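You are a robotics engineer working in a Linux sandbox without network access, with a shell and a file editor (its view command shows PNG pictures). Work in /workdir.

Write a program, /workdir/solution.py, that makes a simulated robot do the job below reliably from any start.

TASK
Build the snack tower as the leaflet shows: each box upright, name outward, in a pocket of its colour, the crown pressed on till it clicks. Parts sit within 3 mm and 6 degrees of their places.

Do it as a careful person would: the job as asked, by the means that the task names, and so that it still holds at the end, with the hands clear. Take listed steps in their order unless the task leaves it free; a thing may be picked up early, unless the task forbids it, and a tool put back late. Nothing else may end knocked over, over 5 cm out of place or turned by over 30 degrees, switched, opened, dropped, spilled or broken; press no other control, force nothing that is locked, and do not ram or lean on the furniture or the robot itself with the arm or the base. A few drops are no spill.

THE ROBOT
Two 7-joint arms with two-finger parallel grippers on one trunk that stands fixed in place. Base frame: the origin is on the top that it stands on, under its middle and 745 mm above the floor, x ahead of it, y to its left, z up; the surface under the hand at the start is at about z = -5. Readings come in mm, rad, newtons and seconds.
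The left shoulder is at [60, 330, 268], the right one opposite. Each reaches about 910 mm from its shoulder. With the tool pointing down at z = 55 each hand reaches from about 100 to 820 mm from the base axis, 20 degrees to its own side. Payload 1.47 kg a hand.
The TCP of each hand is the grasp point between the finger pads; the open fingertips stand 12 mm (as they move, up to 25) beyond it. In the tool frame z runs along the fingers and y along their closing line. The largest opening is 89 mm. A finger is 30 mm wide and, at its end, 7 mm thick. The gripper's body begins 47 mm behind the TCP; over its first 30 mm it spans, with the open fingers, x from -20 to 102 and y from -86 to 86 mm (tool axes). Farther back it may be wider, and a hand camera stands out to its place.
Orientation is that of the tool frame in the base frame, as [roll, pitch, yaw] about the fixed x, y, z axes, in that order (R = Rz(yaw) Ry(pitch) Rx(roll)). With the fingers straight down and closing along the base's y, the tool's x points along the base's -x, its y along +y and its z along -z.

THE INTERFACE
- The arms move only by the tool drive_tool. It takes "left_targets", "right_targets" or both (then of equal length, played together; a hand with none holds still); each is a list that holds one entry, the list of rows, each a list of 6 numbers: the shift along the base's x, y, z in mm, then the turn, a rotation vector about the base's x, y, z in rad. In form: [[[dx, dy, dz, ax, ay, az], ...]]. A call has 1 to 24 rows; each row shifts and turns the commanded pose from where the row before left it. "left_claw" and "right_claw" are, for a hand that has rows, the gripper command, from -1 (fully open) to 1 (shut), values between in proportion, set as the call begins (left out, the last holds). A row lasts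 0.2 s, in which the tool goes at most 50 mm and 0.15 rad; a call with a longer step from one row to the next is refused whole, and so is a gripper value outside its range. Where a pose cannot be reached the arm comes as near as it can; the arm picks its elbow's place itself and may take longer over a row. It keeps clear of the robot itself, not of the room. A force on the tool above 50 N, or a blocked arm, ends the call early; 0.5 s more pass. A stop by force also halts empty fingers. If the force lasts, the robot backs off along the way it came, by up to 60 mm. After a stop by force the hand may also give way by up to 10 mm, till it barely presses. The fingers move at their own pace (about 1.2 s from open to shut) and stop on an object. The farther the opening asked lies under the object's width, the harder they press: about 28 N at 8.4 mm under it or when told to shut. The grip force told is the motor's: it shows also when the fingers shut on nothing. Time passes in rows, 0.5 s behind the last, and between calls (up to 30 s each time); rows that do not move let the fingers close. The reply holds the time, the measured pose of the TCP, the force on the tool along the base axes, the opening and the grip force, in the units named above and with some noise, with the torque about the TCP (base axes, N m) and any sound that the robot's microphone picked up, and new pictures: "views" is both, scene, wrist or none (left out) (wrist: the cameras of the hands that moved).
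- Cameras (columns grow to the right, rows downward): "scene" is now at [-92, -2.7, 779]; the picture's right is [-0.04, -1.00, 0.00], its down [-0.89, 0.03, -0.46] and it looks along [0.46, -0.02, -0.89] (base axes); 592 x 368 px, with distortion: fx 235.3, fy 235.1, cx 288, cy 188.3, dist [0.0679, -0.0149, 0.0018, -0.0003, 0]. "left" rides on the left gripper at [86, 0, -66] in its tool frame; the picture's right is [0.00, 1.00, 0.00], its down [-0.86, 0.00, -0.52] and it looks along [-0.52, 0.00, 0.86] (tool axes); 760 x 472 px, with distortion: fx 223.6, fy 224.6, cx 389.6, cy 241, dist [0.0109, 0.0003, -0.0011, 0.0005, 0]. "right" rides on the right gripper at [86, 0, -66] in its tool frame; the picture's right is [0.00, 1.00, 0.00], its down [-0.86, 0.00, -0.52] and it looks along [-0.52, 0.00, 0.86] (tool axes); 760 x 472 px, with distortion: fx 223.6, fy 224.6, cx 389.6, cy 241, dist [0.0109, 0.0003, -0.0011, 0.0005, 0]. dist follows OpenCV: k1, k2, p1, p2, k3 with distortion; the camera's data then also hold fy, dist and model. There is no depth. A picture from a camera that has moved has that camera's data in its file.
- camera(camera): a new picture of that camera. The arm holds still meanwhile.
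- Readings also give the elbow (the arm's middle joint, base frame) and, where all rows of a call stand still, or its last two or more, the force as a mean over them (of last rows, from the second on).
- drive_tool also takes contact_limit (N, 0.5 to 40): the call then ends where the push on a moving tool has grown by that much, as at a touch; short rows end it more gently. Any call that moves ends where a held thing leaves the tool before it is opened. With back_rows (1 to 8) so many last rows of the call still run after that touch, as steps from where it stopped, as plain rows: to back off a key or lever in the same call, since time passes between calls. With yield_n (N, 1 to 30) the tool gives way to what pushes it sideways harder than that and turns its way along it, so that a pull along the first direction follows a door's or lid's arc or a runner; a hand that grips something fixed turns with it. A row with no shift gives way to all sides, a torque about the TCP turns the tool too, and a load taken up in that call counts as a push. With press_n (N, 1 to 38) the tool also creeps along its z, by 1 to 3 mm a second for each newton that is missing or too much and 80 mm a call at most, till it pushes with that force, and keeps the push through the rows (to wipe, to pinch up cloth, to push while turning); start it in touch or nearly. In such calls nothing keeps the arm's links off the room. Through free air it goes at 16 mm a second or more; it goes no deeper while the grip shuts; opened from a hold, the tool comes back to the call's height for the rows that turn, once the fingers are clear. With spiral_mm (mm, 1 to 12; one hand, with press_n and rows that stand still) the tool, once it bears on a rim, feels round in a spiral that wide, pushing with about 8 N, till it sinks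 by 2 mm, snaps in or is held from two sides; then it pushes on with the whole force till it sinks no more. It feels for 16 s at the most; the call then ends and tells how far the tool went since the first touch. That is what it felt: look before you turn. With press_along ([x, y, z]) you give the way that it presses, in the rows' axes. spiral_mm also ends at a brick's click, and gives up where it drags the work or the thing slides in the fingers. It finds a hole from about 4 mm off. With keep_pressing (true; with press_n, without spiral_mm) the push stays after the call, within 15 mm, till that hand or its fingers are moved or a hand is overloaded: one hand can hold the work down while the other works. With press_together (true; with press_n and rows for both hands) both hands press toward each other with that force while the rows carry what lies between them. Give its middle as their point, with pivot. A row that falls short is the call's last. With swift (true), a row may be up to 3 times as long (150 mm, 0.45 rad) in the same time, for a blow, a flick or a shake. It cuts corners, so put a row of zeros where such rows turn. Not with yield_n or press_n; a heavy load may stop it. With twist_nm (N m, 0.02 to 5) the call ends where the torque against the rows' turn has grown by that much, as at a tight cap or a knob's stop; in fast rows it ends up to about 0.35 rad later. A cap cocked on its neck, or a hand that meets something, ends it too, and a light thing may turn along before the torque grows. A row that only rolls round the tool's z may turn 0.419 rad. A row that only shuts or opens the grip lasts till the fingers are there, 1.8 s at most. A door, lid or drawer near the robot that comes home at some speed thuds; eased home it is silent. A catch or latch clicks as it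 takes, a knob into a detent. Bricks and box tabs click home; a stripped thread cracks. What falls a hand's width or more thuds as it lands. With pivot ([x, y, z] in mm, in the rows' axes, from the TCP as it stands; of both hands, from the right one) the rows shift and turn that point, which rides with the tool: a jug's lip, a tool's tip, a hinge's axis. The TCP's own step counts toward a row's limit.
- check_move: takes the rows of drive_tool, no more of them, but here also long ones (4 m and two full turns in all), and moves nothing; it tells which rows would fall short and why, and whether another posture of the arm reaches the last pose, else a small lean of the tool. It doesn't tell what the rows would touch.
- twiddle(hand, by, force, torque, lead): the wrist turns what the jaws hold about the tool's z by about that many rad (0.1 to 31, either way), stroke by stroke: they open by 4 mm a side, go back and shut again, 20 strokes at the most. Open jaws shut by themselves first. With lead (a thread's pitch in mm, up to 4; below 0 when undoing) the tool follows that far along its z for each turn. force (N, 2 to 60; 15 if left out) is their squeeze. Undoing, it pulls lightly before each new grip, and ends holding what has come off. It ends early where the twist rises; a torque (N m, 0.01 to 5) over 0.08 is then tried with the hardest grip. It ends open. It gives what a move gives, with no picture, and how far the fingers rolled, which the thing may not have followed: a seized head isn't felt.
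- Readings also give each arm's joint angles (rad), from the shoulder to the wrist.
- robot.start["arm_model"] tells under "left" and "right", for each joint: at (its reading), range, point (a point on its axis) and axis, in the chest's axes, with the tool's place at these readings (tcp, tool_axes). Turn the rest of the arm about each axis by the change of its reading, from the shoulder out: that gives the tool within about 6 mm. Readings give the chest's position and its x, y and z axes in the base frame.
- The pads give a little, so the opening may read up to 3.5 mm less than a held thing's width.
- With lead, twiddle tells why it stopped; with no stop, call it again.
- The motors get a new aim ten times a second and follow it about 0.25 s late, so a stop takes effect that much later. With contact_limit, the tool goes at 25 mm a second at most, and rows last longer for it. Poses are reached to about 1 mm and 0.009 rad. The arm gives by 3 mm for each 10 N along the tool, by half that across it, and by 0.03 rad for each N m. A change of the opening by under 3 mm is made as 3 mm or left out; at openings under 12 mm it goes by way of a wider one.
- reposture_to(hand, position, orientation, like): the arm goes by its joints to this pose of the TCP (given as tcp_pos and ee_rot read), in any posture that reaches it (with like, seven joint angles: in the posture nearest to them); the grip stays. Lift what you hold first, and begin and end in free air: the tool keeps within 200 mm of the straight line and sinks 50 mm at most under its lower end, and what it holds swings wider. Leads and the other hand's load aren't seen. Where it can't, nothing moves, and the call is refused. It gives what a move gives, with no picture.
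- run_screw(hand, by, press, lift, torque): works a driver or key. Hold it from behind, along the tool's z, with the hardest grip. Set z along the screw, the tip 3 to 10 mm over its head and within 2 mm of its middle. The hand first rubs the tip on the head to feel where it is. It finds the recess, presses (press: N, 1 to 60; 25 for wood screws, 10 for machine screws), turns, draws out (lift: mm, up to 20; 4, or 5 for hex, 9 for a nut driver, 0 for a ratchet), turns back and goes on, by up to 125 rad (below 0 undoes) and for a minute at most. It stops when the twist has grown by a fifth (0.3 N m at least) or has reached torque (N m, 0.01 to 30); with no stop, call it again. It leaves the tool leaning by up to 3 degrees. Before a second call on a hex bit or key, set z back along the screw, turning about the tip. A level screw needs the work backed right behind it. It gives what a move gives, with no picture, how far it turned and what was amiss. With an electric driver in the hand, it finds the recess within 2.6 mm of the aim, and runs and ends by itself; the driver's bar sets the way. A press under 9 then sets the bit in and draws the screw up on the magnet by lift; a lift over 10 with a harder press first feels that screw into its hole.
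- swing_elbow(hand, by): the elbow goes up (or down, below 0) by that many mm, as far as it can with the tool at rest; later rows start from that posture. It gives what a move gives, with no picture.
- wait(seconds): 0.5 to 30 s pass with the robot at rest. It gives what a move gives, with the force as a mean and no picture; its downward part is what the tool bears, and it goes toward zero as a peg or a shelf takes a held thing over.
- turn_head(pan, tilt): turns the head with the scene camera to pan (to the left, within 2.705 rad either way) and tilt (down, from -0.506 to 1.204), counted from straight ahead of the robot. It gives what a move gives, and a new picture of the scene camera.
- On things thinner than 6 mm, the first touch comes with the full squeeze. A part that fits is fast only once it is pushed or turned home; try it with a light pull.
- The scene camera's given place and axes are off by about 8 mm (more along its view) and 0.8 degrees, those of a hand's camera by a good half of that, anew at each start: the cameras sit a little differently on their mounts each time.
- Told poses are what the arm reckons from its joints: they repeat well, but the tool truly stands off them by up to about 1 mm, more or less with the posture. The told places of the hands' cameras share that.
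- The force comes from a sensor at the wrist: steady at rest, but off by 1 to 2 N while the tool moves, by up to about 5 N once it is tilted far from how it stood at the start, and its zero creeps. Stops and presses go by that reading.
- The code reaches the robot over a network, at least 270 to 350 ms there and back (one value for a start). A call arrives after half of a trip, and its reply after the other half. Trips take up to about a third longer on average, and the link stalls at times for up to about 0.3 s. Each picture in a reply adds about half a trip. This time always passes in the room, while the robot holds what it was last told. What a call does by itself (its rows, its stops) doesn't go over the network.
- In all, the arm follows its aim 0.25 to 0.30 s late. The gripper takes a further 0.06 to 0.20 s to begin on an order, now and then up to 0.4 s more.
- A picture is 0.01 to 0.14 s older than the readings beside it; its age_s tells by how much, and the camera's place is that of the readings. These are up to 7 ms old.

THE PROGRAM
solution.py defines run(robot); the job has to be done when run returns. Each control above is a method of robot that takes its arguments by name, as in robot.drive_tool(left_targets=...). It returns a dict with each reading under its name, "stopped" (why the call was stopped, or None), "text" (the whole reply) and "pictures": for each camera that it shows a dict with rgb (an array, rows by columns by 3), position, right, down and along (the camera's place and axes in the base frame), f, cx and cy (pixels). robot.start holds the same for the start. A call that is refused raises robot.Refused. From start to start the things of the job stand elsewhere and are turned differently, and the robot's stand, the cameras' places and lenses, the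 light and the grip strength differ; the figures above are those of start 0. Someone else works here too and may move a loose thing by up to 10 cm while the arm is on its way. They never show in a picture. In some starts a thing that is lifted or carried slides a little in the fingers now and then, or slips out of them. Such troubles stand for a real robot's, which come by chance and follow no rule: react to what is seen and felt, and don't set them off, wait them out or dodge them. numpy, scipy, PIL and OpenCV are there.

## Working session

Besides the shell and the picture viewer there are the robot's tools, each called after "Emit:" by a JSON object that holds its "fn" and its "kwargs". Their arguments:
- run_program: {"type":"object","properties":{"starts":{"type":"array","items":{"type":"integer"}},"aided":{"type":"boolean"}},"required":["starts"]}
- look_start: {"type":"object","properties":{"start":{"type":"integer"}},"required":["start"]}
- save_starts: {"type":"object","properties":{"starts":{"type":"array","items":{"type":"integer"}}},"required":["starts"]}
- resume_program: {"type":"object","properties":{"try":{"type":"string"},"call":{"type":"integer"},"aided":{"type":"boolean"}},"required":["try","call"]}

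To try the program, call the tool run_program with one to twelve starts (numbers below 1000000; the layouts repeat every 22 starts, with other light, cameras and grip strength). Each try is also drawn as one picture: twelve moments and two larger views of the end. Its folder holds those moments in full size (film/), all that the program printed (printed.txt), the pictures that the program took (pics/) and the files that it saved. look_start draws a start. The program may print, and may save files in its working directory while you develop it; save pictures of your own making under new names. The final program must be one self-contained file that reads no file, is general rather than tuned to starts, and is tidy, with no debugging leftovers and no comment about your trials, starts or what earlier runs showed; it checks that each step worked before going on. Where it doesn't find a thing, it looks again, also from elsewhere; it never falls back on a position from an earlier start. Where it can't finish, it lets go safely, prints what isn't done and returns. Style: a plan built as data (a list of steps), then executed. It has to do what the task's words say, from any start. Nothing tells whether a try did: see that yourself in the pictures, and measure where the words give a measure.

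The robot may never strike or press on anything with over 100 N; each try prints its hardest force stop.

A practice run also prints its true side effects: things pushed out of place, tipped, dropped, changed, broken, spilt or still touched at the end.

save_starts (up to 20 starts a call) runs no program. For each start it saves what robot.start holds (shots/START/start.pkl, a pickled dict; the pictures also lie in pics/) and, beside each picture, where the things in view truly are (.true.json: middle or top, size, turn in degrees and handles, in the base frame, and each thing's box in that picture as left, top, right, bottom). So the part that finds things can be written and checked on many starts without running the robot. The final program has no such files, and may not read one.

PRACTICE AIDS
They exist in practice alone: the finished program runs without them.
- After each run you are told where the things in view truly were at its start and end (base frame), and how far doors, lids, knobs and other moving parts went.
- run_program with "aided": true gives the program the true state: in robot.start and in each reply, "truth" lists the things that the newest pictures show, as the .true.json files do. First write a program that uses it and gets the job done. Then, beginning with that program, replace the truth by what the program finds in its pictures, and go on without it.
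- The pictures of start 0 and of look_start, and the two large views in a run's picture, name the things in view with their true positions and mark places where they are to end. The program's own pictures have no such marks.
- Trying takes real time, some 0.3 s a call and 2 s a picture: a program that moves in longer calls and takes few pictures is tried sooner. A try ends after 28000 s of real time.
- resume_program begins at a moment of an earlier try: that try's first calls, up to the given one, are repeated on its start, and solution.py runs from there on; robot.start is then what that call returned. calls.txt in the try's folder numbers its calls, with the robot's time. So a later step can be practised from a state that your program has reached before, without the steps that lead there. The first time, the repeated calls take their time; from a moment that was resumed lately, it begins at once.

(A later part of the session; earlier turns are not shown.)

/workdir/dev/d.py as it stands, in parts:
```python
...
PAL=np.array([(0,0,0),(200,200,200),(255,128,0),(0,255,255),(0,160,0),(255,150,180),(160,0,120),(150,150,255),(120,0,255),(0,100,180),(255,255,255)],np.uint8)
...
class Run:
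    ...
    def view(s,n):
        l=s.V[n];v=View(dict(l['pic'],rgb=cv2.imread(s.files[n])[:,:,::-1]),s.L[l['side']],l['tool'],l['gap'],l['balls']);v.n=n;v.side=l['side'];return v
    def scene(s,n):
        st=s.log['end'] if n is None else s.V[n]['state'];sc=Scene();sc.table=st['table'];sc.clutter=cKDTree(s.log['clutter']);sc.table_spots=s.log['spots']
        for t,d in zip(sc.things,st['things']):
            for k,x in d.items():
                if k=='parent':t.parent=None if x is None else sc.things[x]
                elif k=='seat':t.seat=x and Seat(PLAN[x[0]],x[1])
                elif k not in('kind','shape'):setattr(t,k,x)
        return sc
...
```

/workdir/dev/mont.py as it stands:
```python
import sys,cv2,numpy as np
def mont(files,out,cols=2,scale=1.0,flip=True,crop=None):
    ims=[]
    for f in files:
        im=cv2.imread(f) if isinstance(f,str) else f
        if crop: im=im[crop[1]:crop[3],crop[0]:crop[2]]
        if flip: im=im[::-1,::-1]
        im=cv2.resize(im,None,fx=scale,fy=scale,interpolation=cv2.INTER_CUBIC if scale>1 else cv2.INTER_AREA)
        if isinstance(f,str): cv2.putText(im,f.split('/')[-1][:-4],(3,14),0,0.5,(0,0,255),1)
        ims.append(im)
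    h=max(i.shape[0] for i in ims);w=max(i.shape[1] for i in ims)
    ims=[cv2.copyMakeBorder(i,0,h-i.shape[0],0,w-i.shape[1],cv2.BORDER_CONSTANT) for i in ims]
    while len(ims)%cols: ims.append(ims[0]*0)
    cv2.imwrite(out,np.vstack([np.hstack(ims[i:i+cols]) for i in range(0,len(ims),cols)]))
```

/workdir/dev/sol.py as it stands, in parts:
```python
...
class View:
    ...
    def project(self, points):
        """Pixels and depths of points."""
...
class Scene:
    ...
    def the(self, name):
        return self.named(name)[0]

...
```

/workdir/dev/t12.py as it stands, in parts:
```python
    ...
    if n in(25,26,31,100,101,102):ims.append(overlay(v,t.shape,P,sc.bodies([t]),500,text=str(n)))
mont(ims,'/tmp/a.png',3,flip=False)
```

```bash
cd /workdir
for s in 6 15; do grep -A17 "STEP.*inspect tier" runs/018_start$s/trace.txt | cut -c1-150; done;  grep -A13 "STEP.*centre large" runs/018_start1/trace.txt | cut -c1-150; grep -B3 "tier is no longer" runs/018_start[13]/trace.txt | cut -c25-170
```

```text
STEP call 462 t1083 inspect tier
   track base [122, 123, 124] OK m1.59 q1.31 s0.81 w2522 n148 [ 1.4 -1.5  0.7 -0.  -0.  -0.3]
   track drum [122, 123, 124] OK m0.00 q0.00 s0.00 w0 n0 [0. 0. 0. 0. 0. 0.] off [-0.2 -0.4  0.2 -0.  -0.   0.1]
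   track yellow box [122, 123, 124] OK m1.46 q0.63 s1.09 w360 n94 [-0.6  1.7  0.5  0.7  0.  -0.8] off [-2.6 -0.3 -0.4  0.7  0.2  1. ]
   track yellow box [122, 123, 124] OK m1.29 q0.46 s1.01 w405 n90 [0.5 1.5 1.3 0.3 0.2 1.3] off [-1.8  0.2 -1.1 -0.3 -0.2 -1.7]
   track yellow box [122, 123, 124] OK m1.67 q1.08 s1.02 w226 n147 [-1.5  2.2 -0.2 -0.1 -0.7 -1.5] off [ 0.8 -2.1  0.3 -0.8  0.4  1.5]
   track yellow box [122, 123, 124] OK m1.73 q0.87 s1.21 w148 n114 [-0.7  1.9  0.1  0.2 -0.   0.2] off [ 2.1  0.8  0.2 -0.8  0.  -0.1]
   track green box [122, 123, 124] OK m1.58 q0.69 s1.16 w757 n107 [-0.3  1.6  0.   0.7  0.2  0.9] off [-0.2  0.5  0.  -1.4  0.1 -1.5]
   track green box [122, 123, 124] OK m1.32 q0.40 s1.08 w914 n108 [-0.7  2.2 -0.   0.2  0.1  0.3] off [-0.4 -1.9  0.   0.5  0.  -2.1]
   track green box [122, 123, 124] OK m1.39 q0.46 s1.11 w850 n96 [ -0.9   1.6   1.3   0.5  -1.1 179.2] off [  0.9  -1.2  -1.3   1.3  -0.  179.2]
   track green box [122, 123, 124] OK m1.50 q0.82 s1.01 w449 n101 [ 0.   2.1 -0.1  0.4  0.5  0.5] off [-1.  -0.4  0.2 -0.5 -0.9 -0.9]
   track large hoop [122, 123, 124] OK m1.39 q0.78 s0.93 w1683 n135 [-0.5  1.9 -0.1  0.1 -0.5  1.4] off [-3.  -1.1  0.   1.2  0.  -1.4]
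   track tier [122, 123, 124] OK m1.17 q0.08 s1.12 w1692 n406 [-1.7  1.4 -1.5 -0.1  0.   0.5] off [-1.4  1.7 -0.1  0.   0.1  0.2]
   track purple box [122, 123, 124] OK m1.94 q1.25 s1.19 w1821 n260 [ 0.6  0.2  1.1 -0.   0.  -1.5] off [ 0.2 -0.1 -1.1 -0.1 -0.  -0. ]
   track purple box [122, 123, 124] OK m1.86 q1.13 s1.18 w1347 n278 [-0.1  0.1  1.   0.5 -0.6  0.7] off [ 0.8 -0.7 -1.1 -0.7 -0.2 -0.2]
   track purple box [122, 123, 124] OK m1.71 q0.95 s1.14 w1311 n258 [-0.9  0.7  1.1 -0.3 -0.6 -0.1] off [ 0.2 -0.6 -1.1 -0.7  0.   0.2]
   track purple box [122, 123, 124] OK m1.96 q1.24 s1.21 w2549 n258 [-0.7  0.2  1.1  0.3 -0.2  0.2] off [ 0.6  0.2 -1.1  0.  -0.3 -0.3]
!! inspect tier: a green box is out of its seat
STEP call 377 t865 inspect tier
   track base [104, 105, 106] OK m1.49 q1.17 s0.80 w2597 n166 [-0.4  0.5 -0.5 -0.   0.  -0.9]
   track drum [104, 105, 106] OK m0.00 q0.00 s0.00 w0 n0 [0. 0. 0. 0. 0. 0.] off [ 0.   0.   0.   0.1  0.  -2.8]
   track yellow box [104, 105, 106] LOST m0.77 q0.04 s0.75 w422 n121 [-1.2 -1.1  1.1 -0.2  0.6  5.5] off [-0.5 -0.1 -0.2  0.4 -0.  -0.3]
   track yellow box [104, 105, 106] OK m0.90 q0.37 s0.68 w329 n79 [ 0.5 -0.1  0.2  0.5 -0.  -6. ] off [ 1.1  0.3 -0.2  0.2 -0.1  4.3]
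   track yellow box [104, 105, 106] OK m1.08 q0.41 s0.83 w191 n137 [-0.6  0.1  1.7 -0.7 -0.1 -5.2] off [ 0.7  0.9 -1.6  0.8  0.4  5.4]
   track yellow box [104, 105, 106] LOST m0.56 q-0.02 s0.58 w487 n110 [-1.   3.7  1.5  0.8  0.5 -2.2] off [ 0.1 -0.7  0.2 -0.4  0.3  0.3]
   track green box [104, 105, 106] OK m1.43 q0.67 s1.03 w779 n108 [ 4.7  1.9  0.4  3.6  2.3 -7.8] off [ 3.2  4.9 -0.5  3.5  2.9  7. ]
   track green box [104, 105, 106] OK m1.29 q0.57 s0.95 w689 n77 [-3.6  2.6 -0.8  0.3  2.5 -7. ] off [3.4 1.2 0.5 0.4 2.8 5.8]
   track green box [104, 105, 106] OK m0.98 q0.54 s0.66 w681 n146 [ 1.9  1.3  1.5 -0.4 -0.1 -1.9] off [ 1.  -1.4 -1.6 -0.2  0.1  1.2]
   track green box [104, 105, 106] OK m1.41 q0.59 s1.05 w840 n100 [-4.3 -2.6 -0.1 -3.8 -2.1 -7.4] off [3.5 2.2 0.2 2.4 2.8 7.4]
   track large hoop [104, 105, 106] OK m1.08 q0.46 s0.81 w1373 n124 [ 0.6  1.7  3.2 -0.1  0.1 -3. ] off [ 1.4  0.6 -5.8  0.4 -0.4  3.1]
   track tier [104, 105, 106] OK m1.55 q0.77 s1.08 w1271 n418 [ 0.4 -0.8 -0.2  0.1  0.   0.9] off [-0.4 -0.4 -0.5 -0.   0.1  3.9]
   track purple box [104, 105, 106] OK m1.83 q1.15 s1.14 w1381 n283 [-0.5 -0.2  1.2  0.3 -0.2 -0.8] off [-0.1 -0.  -1.2 -0.3  0.3  0.1]
   track purple box [104, 105, 106] OK m1.92 q1.18 s1.21 w2494 n248 [ 0.3 -0.3  1.  -0.4  0.  -0. ] off [ 0.9 -0.5 -1.1 -0.3 -0.2  0.3]
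   track purple box [104, 105, 106] OK m1.58 q0.79 s1.11 w1275 n270 [-0.1  0.8  1.1 -0.2  0.4  0.1] off [-0.6  0.1 -1.  -0.   0.4 -0.4]
   track purple box [104, 105, 106] OK m1.79 q1.10 s1.13 w2263 n258 [ 0.2 -0.2  0.9 -0.1  0.6  0.2] off [ 0.8 -0.1 -0.9 -0.5 -0.2 -0.1]
!! inspect tier: a yellow box is out of its seat
STEP call 250 t542 centre large hoop
   track base [74, 75] OK m1.76 q1.38 s0.93 w3853 n178 [ 0.1  0.2  0.5 -0.  -0.  -0. ]
   track drum [74, 75] OK m1.78 q1.12 s1.11 w5520 n340 [-0.1  0.1  0.3 -0.  -0.1 -0.5] off [-0.1  0.1  0.1  0.2  0.1 -1.4]
   track yellow box [74, 75] OK m1.53 q0.58 s1.18 w1154 n182 [-0.2 -0.1  0.5  0.2 -0.2  0.3] off [-0.3  0.2 -0.1 -0.2 -0.1 -0.4]
   track yellow box [74, 75] OK m1.68 q0.89 s1.15 w1079 n179 [1.1 0.3 0.3 0.1 0.7 0.5] off [-0.6 -0.8  0.1 -0.5  0.1 -0.2]
   track yellow box [74, 75] OK m1.61 q0.80 s1.13 w1198 n175 [-0.   0.3  0.1 -0.3 -0.   0. ] off [-0.6  0.5  0.1  0.3  0.1 -0. ]
   track yellow box [74, 75] OK m1.74 q0.92 s1.19 w844 n135 [-0.5 -0.1  0.2  0.2 -0.2  0.6] off [ 0.3  1.   0.   0.5 -0.3 -0.4]
   track green box [74, 75] OK m1.58 q0.75 s1.12 w1561 n183 [  -0.3   -0.3    0.3    0.     2.2 -179.9] off [  1.   -1.5  -0.   -0.6   1.5 179.8]
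   track green box [74, 75] OK m1.58 q0.70 s1.16 w1448 n178 [-0.3 -0.3  0.1  0.3 -0.1  0.6] off [-0.2  0.6  0.1  0.2  0.1 -0.2]
   track green box [74, 75] OK m1.55 q0.77 s1.08 w1915 n168 [-0.6  0.7  0.2 -0.3 -0.4  0.3] off [ 0.1 -0.7 -0.2  0.3 -0.1 -0.3]
   track green box [74, 75] OK m1.61 q0.79 s1.14 w1660 n178 [ 0.2 -0.   0.4  0.1  0.2  0.1] off [-0.7  0.7 -0.3  0.3  0.5  0.2]
   track large hoop [74, 75] OK m1.33 q0.70 s0.91 w1843 n139 [ 1.3  0.8 -1.   0.3 -0.  -0. ] off [-1.3 -0.7  1.  -0.2  0.1  0. ]
!! centre large hoop: a green box is out of its seat
MOVE call 255 t554 green box right 315 c4 w18 g0 lean 1/0 [ 368.6 -320.2    7. ] [ 368.3 -321.9    7.1]
t-   feel (5,) False [-0.4  0.2  0.   0.   0.   0.1] [ 0.3  0.3 -0.5]
t-   track purple box [148] OK m1.91 q1.16 s1.22 w1648 n30 [ 0.4 -0.   0.2  0.   0.4  0. ]
t-   track tier [148] LOST m0.79 q-0.31 s0.97 w3396 n169 [-0.2 -0.2 -0.2 -0.  -0.  -0.1] off [-0.4 -0.3 -0.7  0.   0.  -0.2]
t:!! fit purple box: the tier is no longer where it was

t-   feel (5,) False [-0.6 -0.1 -0.2  0.4 -0.2  0.2] [ 0.7 -0.3 -1.3]
t-   track purple box [108] OK m1.78 q0.88 s1.25 w2963 n53 [ 0.7  0.  -0.7  0.  -0.5  0. ]
t-   track tier [108] LOST m0.49 q-0.65 s0.88 w1124 n67 [ 0.2 -0.1 -0.4  0.  -0.   0.1] off [ 1.3 -0.1 -0.8  0.   0.   0.7]
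t:!! fit purple box: the tier is no longer where it was
```

```bash
cat /tmp/o1 /tmp/o2 | sed 's/ | [a-z][a-z ]* c[0-9]* w[0-9]* g[0-9]* lean [0-9/]* room [0-9/]*//g; s/ w[0-9]* g[0-9]* lean [0-9/]* room [0-9/]*//g' | cut -c1-220
```

```text
1 322 rrrrrrrrrrrrrrrllrrr 3 purple  r RELAY c0 | purple  l RELAY c3
2 41 rrrrrrrlrrrrrrrrrrr 2 green b r c15 | large h r RELAY c9
3 64 rlrlrlrlrrlrlrrllrrl 4 large h r RELAY c10 | purple  l RELAY c9
4 74 rrrrlrrlrrrrrrllrrr 2 yellow  l c17 | purple  l RELAY c11
5 88 rrrrrrrrlrrrrrrrrrr 2 green b l RELAY c3
6 58 rlrllrrlrrlrlrlrrrrl 3 large h r RELAY c4 | purple  r RELAY c1
7 44 rrrrlrrrrrrrrrlrrr 3 SHIFT 44 | green b l RELAY c8 | FAIL yellow box [  40. -251.]
8 22 lllrlllrlrlrlllrrrl 3 large h r RELAY c11
9 128 rrrrrrlrlrrrrrrrlrrrr 3 SHIFT 15 | green b l RELAY c1 | large h r RELAY c12 | purple  l RELAY c3
10 84 rllrrlrrlrrllllrrlrr 6 SHIFT 42 | purple  l RELAY c1 | FAIL green box [ 292. -171.] | purple  l RELAY c1 | small h r RELAY c0
0 21 lrrrlrrlrlrlrrlrll 2 NOROUTE yellow box 1
12 225 rrlrrrlrlrrrrrlrrrr 2 yellow  r c25 | green b l RELAY c3
13 48 lrllrrrrlllrllrlrll 5 large h l RELAY c11
14 49 rrlrlrlrrrrrllrlrrl 2 green b r c17 | large h r RELAY c9
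15 14 lrrrrlrrrrrllrrrrl 1 
16 67 lrlrlrlrlrlrlllrlrrl 4 large h r RELAY c9 | purple  r RELAY c4
17 84 rrrlllrrrrrrrrrlrrrr 3 yellow  l RELAY c2 | green b r RELAY c1
18 53 lllrllrlllrlrlllrrlrl 2 green b l RELAY c6 | large h r RELAY c14 | small h r RELAY c1
19 15 lrrlrlrlllrrlrlrrl 0 purple  l c20
20 17 lrlrrllrllrlrrrll 5 NOROUTE green box 1 | FAIL purple box [ 53. 429.]
21 12 lrlllrlrrlrllrlrll 2 purple  l c25
```

```bash
cd /workdir/dev; cat > /tmp/a.py <<'E'
import sys;sys.path.insert(0,'/workdir/dev')
from d import *
rows=[]
for run,n in (('018_start1',148),('018_start3',108),('018_start15',104)):
    r=Run(run);v=r.view(n);c=v.project(r.scene(n).the('tier').pose[:3,3])[0].astype(int).clip(130,v.size-130);cut=lambda im:cv2.resize(im[c[1]-130:c[1]+130,c[0]-130:c[0]+130][::-1,::-1],(400,400))
    rows.append(np.vstack([cut(v.rgb[:,:,::-1]),cut(PAL[v.labels])]))
cv2.imwrite('/tmp/a.png',np.hstack(rows))
E
OMP_NUM_THREADS=1 python3 /tmp/a.py; grep "track base" ../runs/018_start15/trace.txt | tail -22 | cut -c1-110
```

```text
   track base [49] OK m1.97 q1.50 s1.06 w4633 n179 [ 0.2 -0.4 -0.4 -0.  -0.  -0.1]
   track base [50] OK m1.92 q1.43 s1.06 w6497 n128 [ 0.1 -0.1  0.1 -0.  -0.   0. ]
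   track base [51] OK m1.92 q1.45 s1.05 w4318 n170 [-0.1  0.1 -0.2 -0.  -0.  -0. ]
   track base [54] OK m1.95 q1.47 s1.07 w3892 n165 [ 0.1  0.7  0.9 -0.   0.  -0. ]
   track base [55] OK m1.72 q1.09 s1.07 w6973 n121 [ 0.1 -0.4  0.2  0.   0.  -0.1]
   track base [56] OK m1.91 q1.40 s1.07 w3776 n152 [ 0.1  0.2 -0.1 -0.  -0.  -0. ]
   track base [59] OK m1.91 q1.44 s1.04 w2982 n141 [ 0.3  0.1 -0.4  0.  -0.   0.1]
   track base [60] OK m1.96 q1.51 s1.05 w4539 n91 [ 0.1  0.3 -0.   0.  -0.   0.1]
   track base [61] OK m1.88 q1.43 s1.02 w2825 n132 [-0.3 -0.3  0.   0.   0.  -0.1]
   track base [64] OK m1.96 q1.52 s1.05 w3256 n129 [ 0.1 -0.1 -0.  -0.   0.  -0.1]
   track base [65] OK m2.10 q1.64 s1.11 w4025 n86 [ 0.1 -0.1  0.1 -0.   0.   0.1]
   track base [66] OK m1.82 q1.30 s1.04 w2467 n114 [-0.1  0.2 -0.1 -0.   0.  -0.1]
   track base [67, 68, 69] OK m1.91 q1.50 s1.00 w6504 n318 [ 0.4  0.2  0.6  0.  -0.   0.1]
   track base [72] OK m1.86 q1.38 s1.03 w2022 n74 [ 0.5 -0.  -0.1  0.   0.  -0. ]
   track base [73] OK m1.86 q1.52 s0.95 w2719 n72 [ 0.1  0.1 -0.5 -0.   0.  -0. ]
   track base [74] OK m1.78 q1.36 s0.97 w1908 n67 [ 0.1 -0.3 -0.6  0.   0.   0.2]
   track base [75, 76, 77] OK m1.85 q1.55 s0.92 w5853 n284 [ 0.7 -0.9  0.7  0.   0.  -0.2]
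   track base [80] OK m2.00 q1.72 s0.96 w1353 n74 [ 0.6  0.1 -0.2 -0.  -0.   0. ]
   track base [81] OK m1.55 q1.08 s0.90 w845 n49 [-0.1  0.  -0.4 -0.  -0.   7.1]
   track base [82] OK m1.84 q1.60 s0.88 w1260 n51 [ 0.1 -0.   0.2 -0.  -0.   0.2]
   track base [83] OK m1.38 q0.77 s0.92 w625 n48 [-0.2  0.2  0.4  0.   0.  -0.2]
   track base [104, 105, 106] OK m1.49 q1.17 s0.80 w2597 n166 [-0.4  0.5 -0.5 -0.   0.  -0.9]
```

View /tmp/a.png

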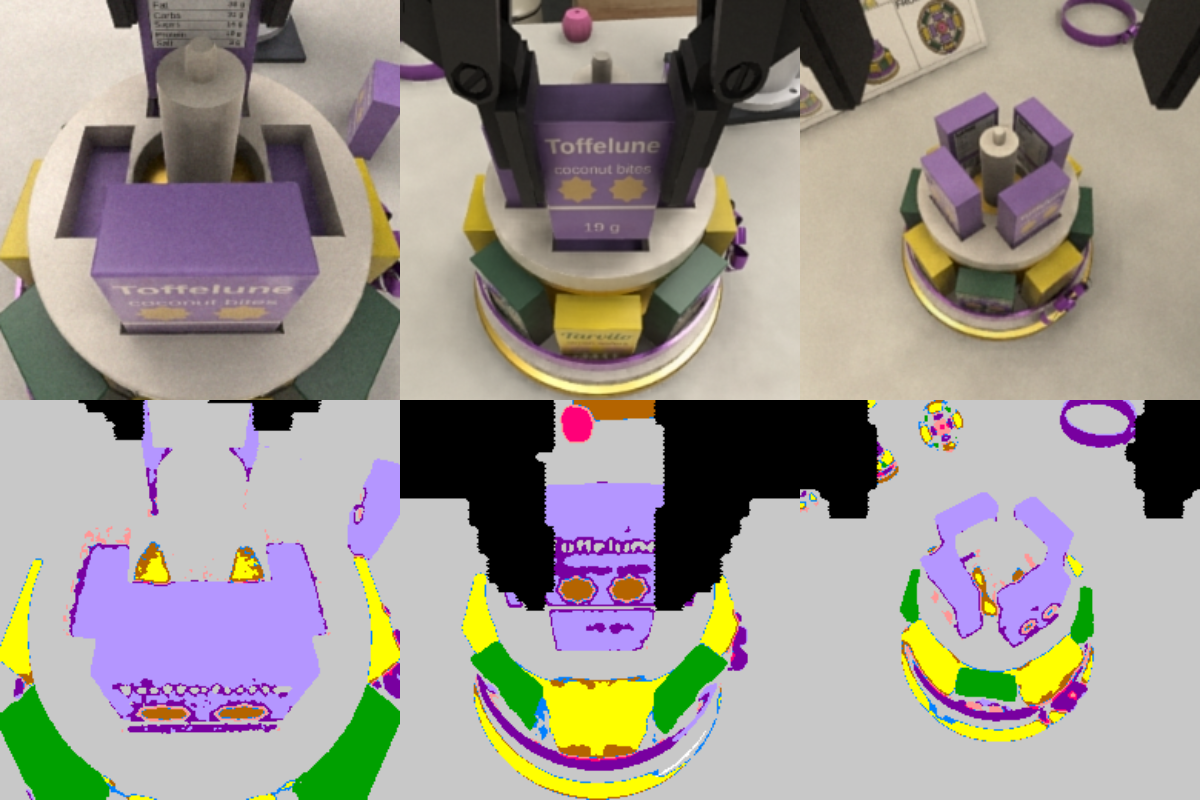

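```bash
cd /workdir && ls && wc -l src/* && cat build.sh
```

```text
build.sh
dev
pics
runs
shots
solution.py
src
start0
   18 src/00_head.py
   29 src/05_plan.py
   83 src/10_math.py
  260 src/20_shapes.py
  110 src/25_kinematics.py
  220 src/30_views.py
   56 src/35_calib.py
   75 src/37_colour.py
   87 src/40_kinds.py
   48 src/48_stereo.py
  316 src/50_scene.py
  253 src/60_planner.py
  149 src/70_arms.py
  350 src/80_builder.py
 2054 total
#!/bin/bash
cd /workdir; cat src/*.py > dev/sol.py
if [ "$1" = final ]; then cp dev/sol.py solution.py; elif [ -n "$1" ]; then cat dev/sol.py "$@" > solution.py; fi
```

```bash
cd /workdir && cat src/0* src/1* src/20*
```

```text
"""Builds the snack tower of the leaflet with the two arms and their hand cameras.

The job is the list PLAN.  For each step the part is found in the pictures, a grip is chosen
that works both where it stands and where it belongs, and the result is checked by sight.
Lengths are in mm, angles in rad and poses are 4x4 matrices.  A part's own frame has its
origin under its middle, z up and its front (name, bow, sign) towards -y.
"""
from collections import namedtuple
from contextlib import contextmanager, suppress
from copy import copy
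from functools import cached_property, lru_cache
from itertools import chain, product

import cv2
import numpy as np
from scipy.spatial import Delaunay, cKDTree
from scipy.spatial.transform import Rotation



# ---------------------------------------------------------------- the job

# A seat lies at a radius and height from the part named by "on", at each of the turns (degrees)
# from the front of the part named by "facing"; the part "sighted_by" shows where that is.
Step = namedtuple("Step", "action part on facing sighted_by radius height turns",
                  defaults=(None,) * 6)
Seat = namedtuple("Seat", "step turned")
QUARTERS = (0, 90, 180, 270)
PLAN = [
    Step("survey", "table"),
    Step("stand", "base"),
    Step("fit", "drum", "base", "base", "base", 0, 14, QUARTERS),
    Step("fit", "yellow box", "base", "base", "base", 68, 14, QUARTERS),
    Step("fit", "green box", "base", "base", "base", 68, 14, (45, 135, 225, 315)),
    Step("inspect", "base"),
    Step("fit", "large hoop", "base", "base", "base", 0, 30, (0,)),
    Step("centre", "large hoop"),
    Step("fit", "tier", "drum", "base", "base", 0, 79, QUARTERS),
    Step("fit", "purple box", "tier", "tier", "tier", 37, 6, QUARTERS),
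    Step("inspect", "tier"),
    Step("fit", "small hoop", "tier", "base", "tier", 0, 18.4, (0,)),
    Step("centre", "small hoop"),
    Step("fit", "crown", "tier", "base", "tier", 0, 72, QUARTERS),
    Step("press", "crown"),
    Step("fit", "topper", "crown", "base", "crown", 0, 14, (0,)),
    Step("inspect", "tier"),
]

# ---------------------------------------------------------------- geometry

X, Y, Z = np.eye(3)
DEG = np.pi / 180
CHANCE = np.random.default_rng(0)
inverse = np.linalg.inv


def length(vectors):
    return np.linalg.norm(vectors, axis=-1)


def unit(vectors):
    return vectors / np.maximum(length(vectors), 1e-9)[..., None]


def turn(axis, angle):
    """Rotation matrices about axis 0, 1 or 2."""
    angle = np.asarray(angle, float)
    i, j = (axis + 1) % 3, (axis + 2) % 3
    matrix = np.zeros(angle.shape + (3, 3))
    matrix[..., axis, axis] = 1
    matrix[..., i, i] = matrix[..., j, j] = np.cos(angle)
    matrix[..., j, i] = np.sin(angle)
    matrix[..., i, j] = -matrix[..., j, i]
    return matrix


def frame(shift=(0, 0, 0), rotation=np.eye(3)):
    shift = np.asarray(shift, float)
    pose = np.zeros(np.broadcast_shapes(shift.shape[:-1], rotation.shape[:-2]) + (4, 4))
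    pose[..., :3, :3], pose[..., :3, 3], pose[..., 3, 3] = rotation, shift, 1
    return pose


def spin(angle):
    return frame(rotation=turn(2, angle))


def rotated(pose, vectors):
    return vectors @ np.swapaxes(pose[..., :3, :3], -1, -2)


def carried(pose, points):
    return rotated(pose, np.atleast_2d(points)) + pose[..., None, :3, 3]


def nudged(pose, twist):
    """The pose shifted by twist[:3] and turned by twist[3:] about its origin, in outer axes."""
    twist = np.array(twist, float)
    rotation = Rotation.from_rotvec(twist[..., 3:]).as_matrix()
    return frame(pose[:3, 3] + twist[..., :3], rotation @ pose[:3, :3])


def twist_between(start, end):
    rotation = Rotation.from_matrix(end[:3, :3] @ start[:3, :3].T)
    return np.r_[end[:3, 3] - start[:3, 3], rotation.as_rotvec()]


def apart(first, second):
    """Distance and angle between two poses."""
    twist = twist_between(first, second)
    return length(twist[:3]), length(twist[3:])


def is_near(first, second, distance, degrees):
    return np.all(np.less(apart(first, second), (distance, degrees * DEG)))


def spread(span, pitch):
    """Evenly spaced fractions of a span, about one pitch apart."""
    count = max(1, round(span / pitch))
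    return (np.arange(count) + 0.5) / count


def lattice(*axes):
    return np.stack(np.meshgrid(*axes, indexing="ij"), -1).reshape(-1, len(axes))



def gridded(points, pitch):
    return np.unique(np.round(points / pitch), axis=0) * pitch

# ---------------------------------------------------------------- shapes of the parts

(UNSEEN, PALE, OTHER, YELLOW, GREEN, LILAC, VIOLET, PINK, MAGENTA, WOOD, GLARE,
 GOLD, LABEL, BARE, ANY) = range(15)


class Shape:
    """A rigid thing as coloured patches, edges and the solids that hide what is behind it.

    A patch is its middle, its area vector and its colour.  An edge point is its place, its
    direction and two normals, if any: of a surface that must be seen edge-on for it to be an
    outline, and of one that must face away.
    """

    def __init__(self, pitch=5):
        self.pitch = pitch
        self.patches, self.edges = np.zeros((0, 7)), np.zeros((0, 12))
        self.blocks, self.rounds = [], []

    def add_patches(self, points, areas, colour):
        areas = np.broadcast_to(areas, points.shape)
        self.patches = np.r_[self.patches, np.c_[points, areas, np.full(len(points), colour)]]

    def add_edges(self, points, ways, edge_on=0, averted=0):
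        self.edges = np.r_[self.edges, np.hstack(np.broadcast_arrays(points, ways, edge_on, averted))]

    def line(self, start, end, pitch=4):
        way = np.subtract(end, start)
        self.add_edges(start + (0.08 + 0.84 * spread(length(way), pitch))[:, None] * way, unit(way))

    def circle(self, radius, height, wall=0):
        """With wall 1 or -1 it counts only where the wall outside or inside it faces away."""
        axes = turn(2, 2 * np.pi * spread(10 * np.sqrt(radius), 1))
        self.add_edges(radius * axes[..., 0] + height * Z, axes[..., 1], averted=wall * axes[..., 0])

    def rectangle(self, middle, u, v, pitch=4):
        corners = middle + np.array([u + v, v - u, -u - v, u - v])
        for k in range(4):
            self.line(corners[k - 1], corners[k], pitch)

    def face(self, middle, u, v, colour):
        """A flat patchwork with half sides u and v that faces along u x v."""
        steps = 2 * lattice(*(spread(2 * length(half), self.pitch) for half in (u, v))) - 1
        self.add_patches(middle + steps @ [u, v], 4 * np.cross(u, v) / len(steps), colour)

    def block(self, low, high, colour, edged=True):
        middle, half = np.add(low, high) / 2, np.diag(np.subtract(high, low) / 2)
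        self.blocks.append((low, high))
        for k in range(3):
            u, v, w = half[k - 2], half[k - 1], half[k]
            self.face(middle + w, u, v, colour)
            self.face(middle - w, v, u, colour)
            for corner in (u + v, v - u, -u - v, u - v) if edged else ():
                self.line(middle + corner - w, middle + corner + w, np.sqrt(length(w) / 2))

    def lathe(self, profile, colour):
        """A surface of revolution; its profile (radius, height) runs from foot to top."""
        for (r0, z0), (r1, z1) in zip(profile, profile[1:]):
            fractions = spread(np.hypot(r1 - r0, z1 - z0), self.pitch)
            for fraction in fractions:
                radius, height = r0 + fraction * (r1 - r0), z0 + fraction * (z1 - z0)
                out = turn(2, 2 * np.pi * spread(2 * np.pi * radius, self.pitch))[..., 0]
                share = 2 * np.pi * radius / len(out) / len(fractions)
                self.add_patches(radius * out + height * Z,
                                 share * ((z1 - z0) * out - (r1 - r0) * Z), colour)

    def rod(self, radius, foot, top, colour):
        self.lathe([(radius, foot), (radius, top)], colour)
        self.rounds.append((radius, foot, top, False))
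        out = turn(2, 2 * np.pi * spread(72, 1))[..., 0]
        for height in foot + (top - foot) * spread(top - foot, self.pitch):
            self.add_edges(radius * out + height * Z, Z, edge_on=out)

    @cached_property
    def points(self):
        return self.patches[self.patches[:, 6] != BARE, :3]

    @cached_property
    def tree(self):
        return cKDTree(self.points)

    @cached_property
    def beads(self):
        """Some of the points, as balls of no size."""
        points = CHANCE.permutation(self.points)[:200]
        return np.c_[points, np.zeros(len(points))]

    def edges_along(self, way):
        """The shape with only those edges that run one way."""
        shape = copy(self)
        shape.edges = self.edges[abs(self.edges[:, 3:6] @ way) > 0.9]
        return shape

    def hides(self, points, eye, grown):
        """Which points the solids, grown by so much, hide from the eye (all in own frame)."""
        rays = eye - points + 1e-7
        hidden = np.zeros(len(points), bool)
        for low, high in self.blocks:
            a, b = (np.subtract(low, grown) - points) / rays, (np.add(high, grown) - points) / rays
            near, far = np.minimum(a, b).max(1), np.maximum(a, b).min(1)
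            hidden |= np.maximum(near, 0) < np.minimum(far, 1)
        flat = (rays[:, :2] ** 2).sum(1)
        nearest = -(points[:, :2] * rays[:, :2]).sum(1) / flat
        for radius, foot, top, hollow in self.rounds:
            radius = radius if hollow else radius + grown
            square = nearest ** 2 - ((points[:, :2] ** 2).sum(1) - radius ** 2) / flat
            half = np.sqrt(np.maximum(square, 0))
            a, b = ((level - points[:, 2]) / rays[:, 2] for level in (foot - grown, top + grown))
            near, far = np.minimum(a, b).clip(0, 1), np.maximum(a, b).clip(0, 1)
            if hollow:
                hit = np.any([(near < t) & (t < far) for t in (nearest - half, nearest + half)], 0)
            else:
                hit = np.maximum(near, nearest - half) < np.minimum(far, nearest + half)
            hidden |= hit & (square > 0)
        return hidden


def add_pockets(shape, colours, radius, floor, top):
    for k, colour in enumerate(colours):
        along, inward, _ = turn(2, 2 * np.pi * k / len(colours)).T
        middle = -radius * inward
        offsets = shape.patches[:, :3] - middle
        inside = (abs(offsets @ along) < 23) & (abs(offsets @ inward) < 11)
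        shape.patches[inside, 6] = ANY
        shape.rectangle(middle + top * Z, 22.4 * along, 10.4 * inward, 6)
        shape.face(middle + floor * Z, 22 * along, 10 * inward, colour)


def base_shape():
    shape = Shape()
    shape.lathe([(95, 0), (95, 14), (88.5, 14)], GOLD)
    shape.lathe([(88.5, 14), (88.5, 30), (55.4, 30)], PALE)
    shape.lathe([(50, 14), (12, 14)], GOLD)
    shape.block((-7, -7, 14), (7, 7, 28), ANY, edged=False)
    add_pockets(shape, (YELLOW, GREEN) * 4, 68, 14, 30)
    shape.circle(88.5, 30)
    shape.circle(55.4, 30)
    shape.rounds.append((88.5, 0, 30, False))
    return shape


def drum_shape():
    shape = Shape()
    shape.lathe([(10, 0), (28, 0)], PINK)
    shape.rod(28, 0, 79, PINK)
    shape.lathe([(28, 79), (10, 79)], PINK)
    shape.block((-7, -7, 79), (7, 7, 92.3), ANY)
    shape.rectangle(92.3 * Z, 7 * X, 7 * Y, 2)
    shape.circle(28, 79)
    shape.circle(28, 0.5)
    return shape


def tier_shape():
    shape = Shape()
    shape.lathe([(12, 0), (61, 0), (61, 6)], GOLD)
    shape.lathe([(61, 6), (61, 18.4), (24.7, 18.4)], PALE)
    shape.lathe([(24, 6), (13, 6)], GOLD)
    shape.rod(12, 15, 72, ANY)
    shape.lathe([(12, 72), (4, 72), (4, 82)], ANY)
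    add_pockets(shape, (LILAC,) * 4, 37, 6, 18.4)
    for radius, height in ((61, 18.4), (24.7, 18.4), (12, 72)):
        shape.circle(radius, height)
    shape.rounds.append((61, 0, 18.4, False))
    return shape


def box_shape(colour, height):
    """A snack box: two biscuits and a stripe in front, a label and a bar code behind."""
    shape = Shape(pitch=3)
    shape.block((-20.8, -8.85, 0.1), (20.8, 8.85, height - 0.2), colour)
    x, y, z = shape.patches[:, :3].T
    for half, low, high in ((16.5, 0.45, 0.95), (15, 0.1, 0.36)):
        shape.patches[(y > 8.8) & (abs(x) < half) & (z > low * height) & (z < high * height),
                      6] = LABEL
        shape.rectangle(9 * Y + (low + high) / 2 * height * Z, half * X,
                        (high - low) / 2 * height * Z, 8)
    shape.patches[(y < -8.8) & (np.hypot(abs(x) - 9.3, z - 0.54 * height) < 6.7), 6] = WOOD
    for level in (0.35, 0.39):
        shape.line((-21, -9, level * height), (21, -9, level * height), 6)
    return shape


def hoop_shape(radius, top, bow):
    """A band with a fan of loops, the bow, which reaches so far from its knot."""
    shape, inner = Shape(), radius - 2
    shape.lathe([(radius, 0.5), (radius, top), (inner, top), (inner, 0.5)], VIOLET)
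    for ring in ((radius, top, 1), (inner, top, -1), (radius, 0.5, -1), (inner, 0.5, 1)):
        shape.circle(*ring)
    shape.rounds.append((radius - 1, 2, top, True))
    for half, low, high in ((0.95, 0.3, 1.05), (0.55, 1.05, 1.35)):
        shape.block((-half * bow, -radius - 11, low * bow), (half * bow, -radius - 2, high * bow),
                    VIOLET, edged=False)
    return shape


def crown_shape():
    shape = Shape()
    shape.lathe([(5, 0), (14, 0)], MAGENTA)
    shape.lathe([(14, 0), (17.5, 6), (19.3, 14), (18, 22), (14, 28.6), (3.2, 30.7)], MAGENTA)
    for ring in ((3.2, 30.7), (14, 28.6)):
        shape.circle(*ring)
    shape.rounds += [(18, 5, 22, False), (14, 0, 28.6, False)]
    return shape


def holder_shape():
    shape = Shape()
    shape.block((-25, -25, 0), (25, 25, 12), WOOD)
    shape.block((-4.5, -4.5, 12), (4.5, 4.5, 32), ANY, edged=False)
    shape.lathe([(52, 0), (44, 0)], BARE)
    return shape


def topper_shape():
    """A stick, its tip at the origin, with a sign of twelve lobes in front of it."""
    shape = Shape(pitch=3)
    shape.rod(2, 0, 75, ANY)
    for height in (0, 75):
        shape.circle(2, height)
    centre = 69.5 * Z - 2.5 * Y
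    disc = lattice(np.arange(-26, 27, 4), [0], np.arange(-26, 27, 4))
    shape.add_patches(centre + disc[length(disc) < 24], -16 * Y, MAGENTA)
    shape.add_patches(centre + disc[length(disc) < 27], 16 * Y, PALE)
    for lobe in 2 * np.pi * spread(12, 1):
        axes = turn(1, lobe + np.array([-0.7, 0, 0.7]))
        for radius in (6.8, 4.8):
            points = centre + 20.7 * turn(1, lobe)[:, 0] + radius * axes[..., 0]
            shape.add_edges(points, axes[..., 2])
    for wide, high in ((24, 11), (19, 19), (11, 24)):
        shape.blocks.append((centre - (wide, 0.8, high), centre + (wide, 0.8, high)))
    return shape


def tip_reach(gap):
    """How far the fingertips stand beyond the TCP."""
    return np.interp(gap, (0, 15, 30, 45, 60, 75, 89), (25, 25.6, 25.3, 24, 21.6, 17.6, 12))


@lru_cache(maxsize=None)
def hand_shape(gap):
    shape, tip, half = Shape(), tip_reach(gap), gap / 2
    shape.blocks.append(((-30, -54, -160), (27, 54, -47)))
    for side in (-1, 1):
        for inner, outer, back, front in ((0, 7, 10, 0), (0, 13, 50, 10), (0, 30, 70, 44),
                                          (-8, 52, 95, 56)):
            y0, y1 = sorted((side * (half + inner), side * (half + outer)))
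            shape.blocks.append(((-15, y0, tip - back), (15, y1, tip - front)))
    return shape


def fingertip_shape():
    """The inner outlines of the wide open fingers, as their own camera sees them."""
    shape = Shape()
    for y in (-44.5, 44.5):
        shape.line((-14.5, y, -20), (-14.5, y, 8), 2)
        shape.line((-12, y, 11), (12, y, 11), 2)
    return shape
```

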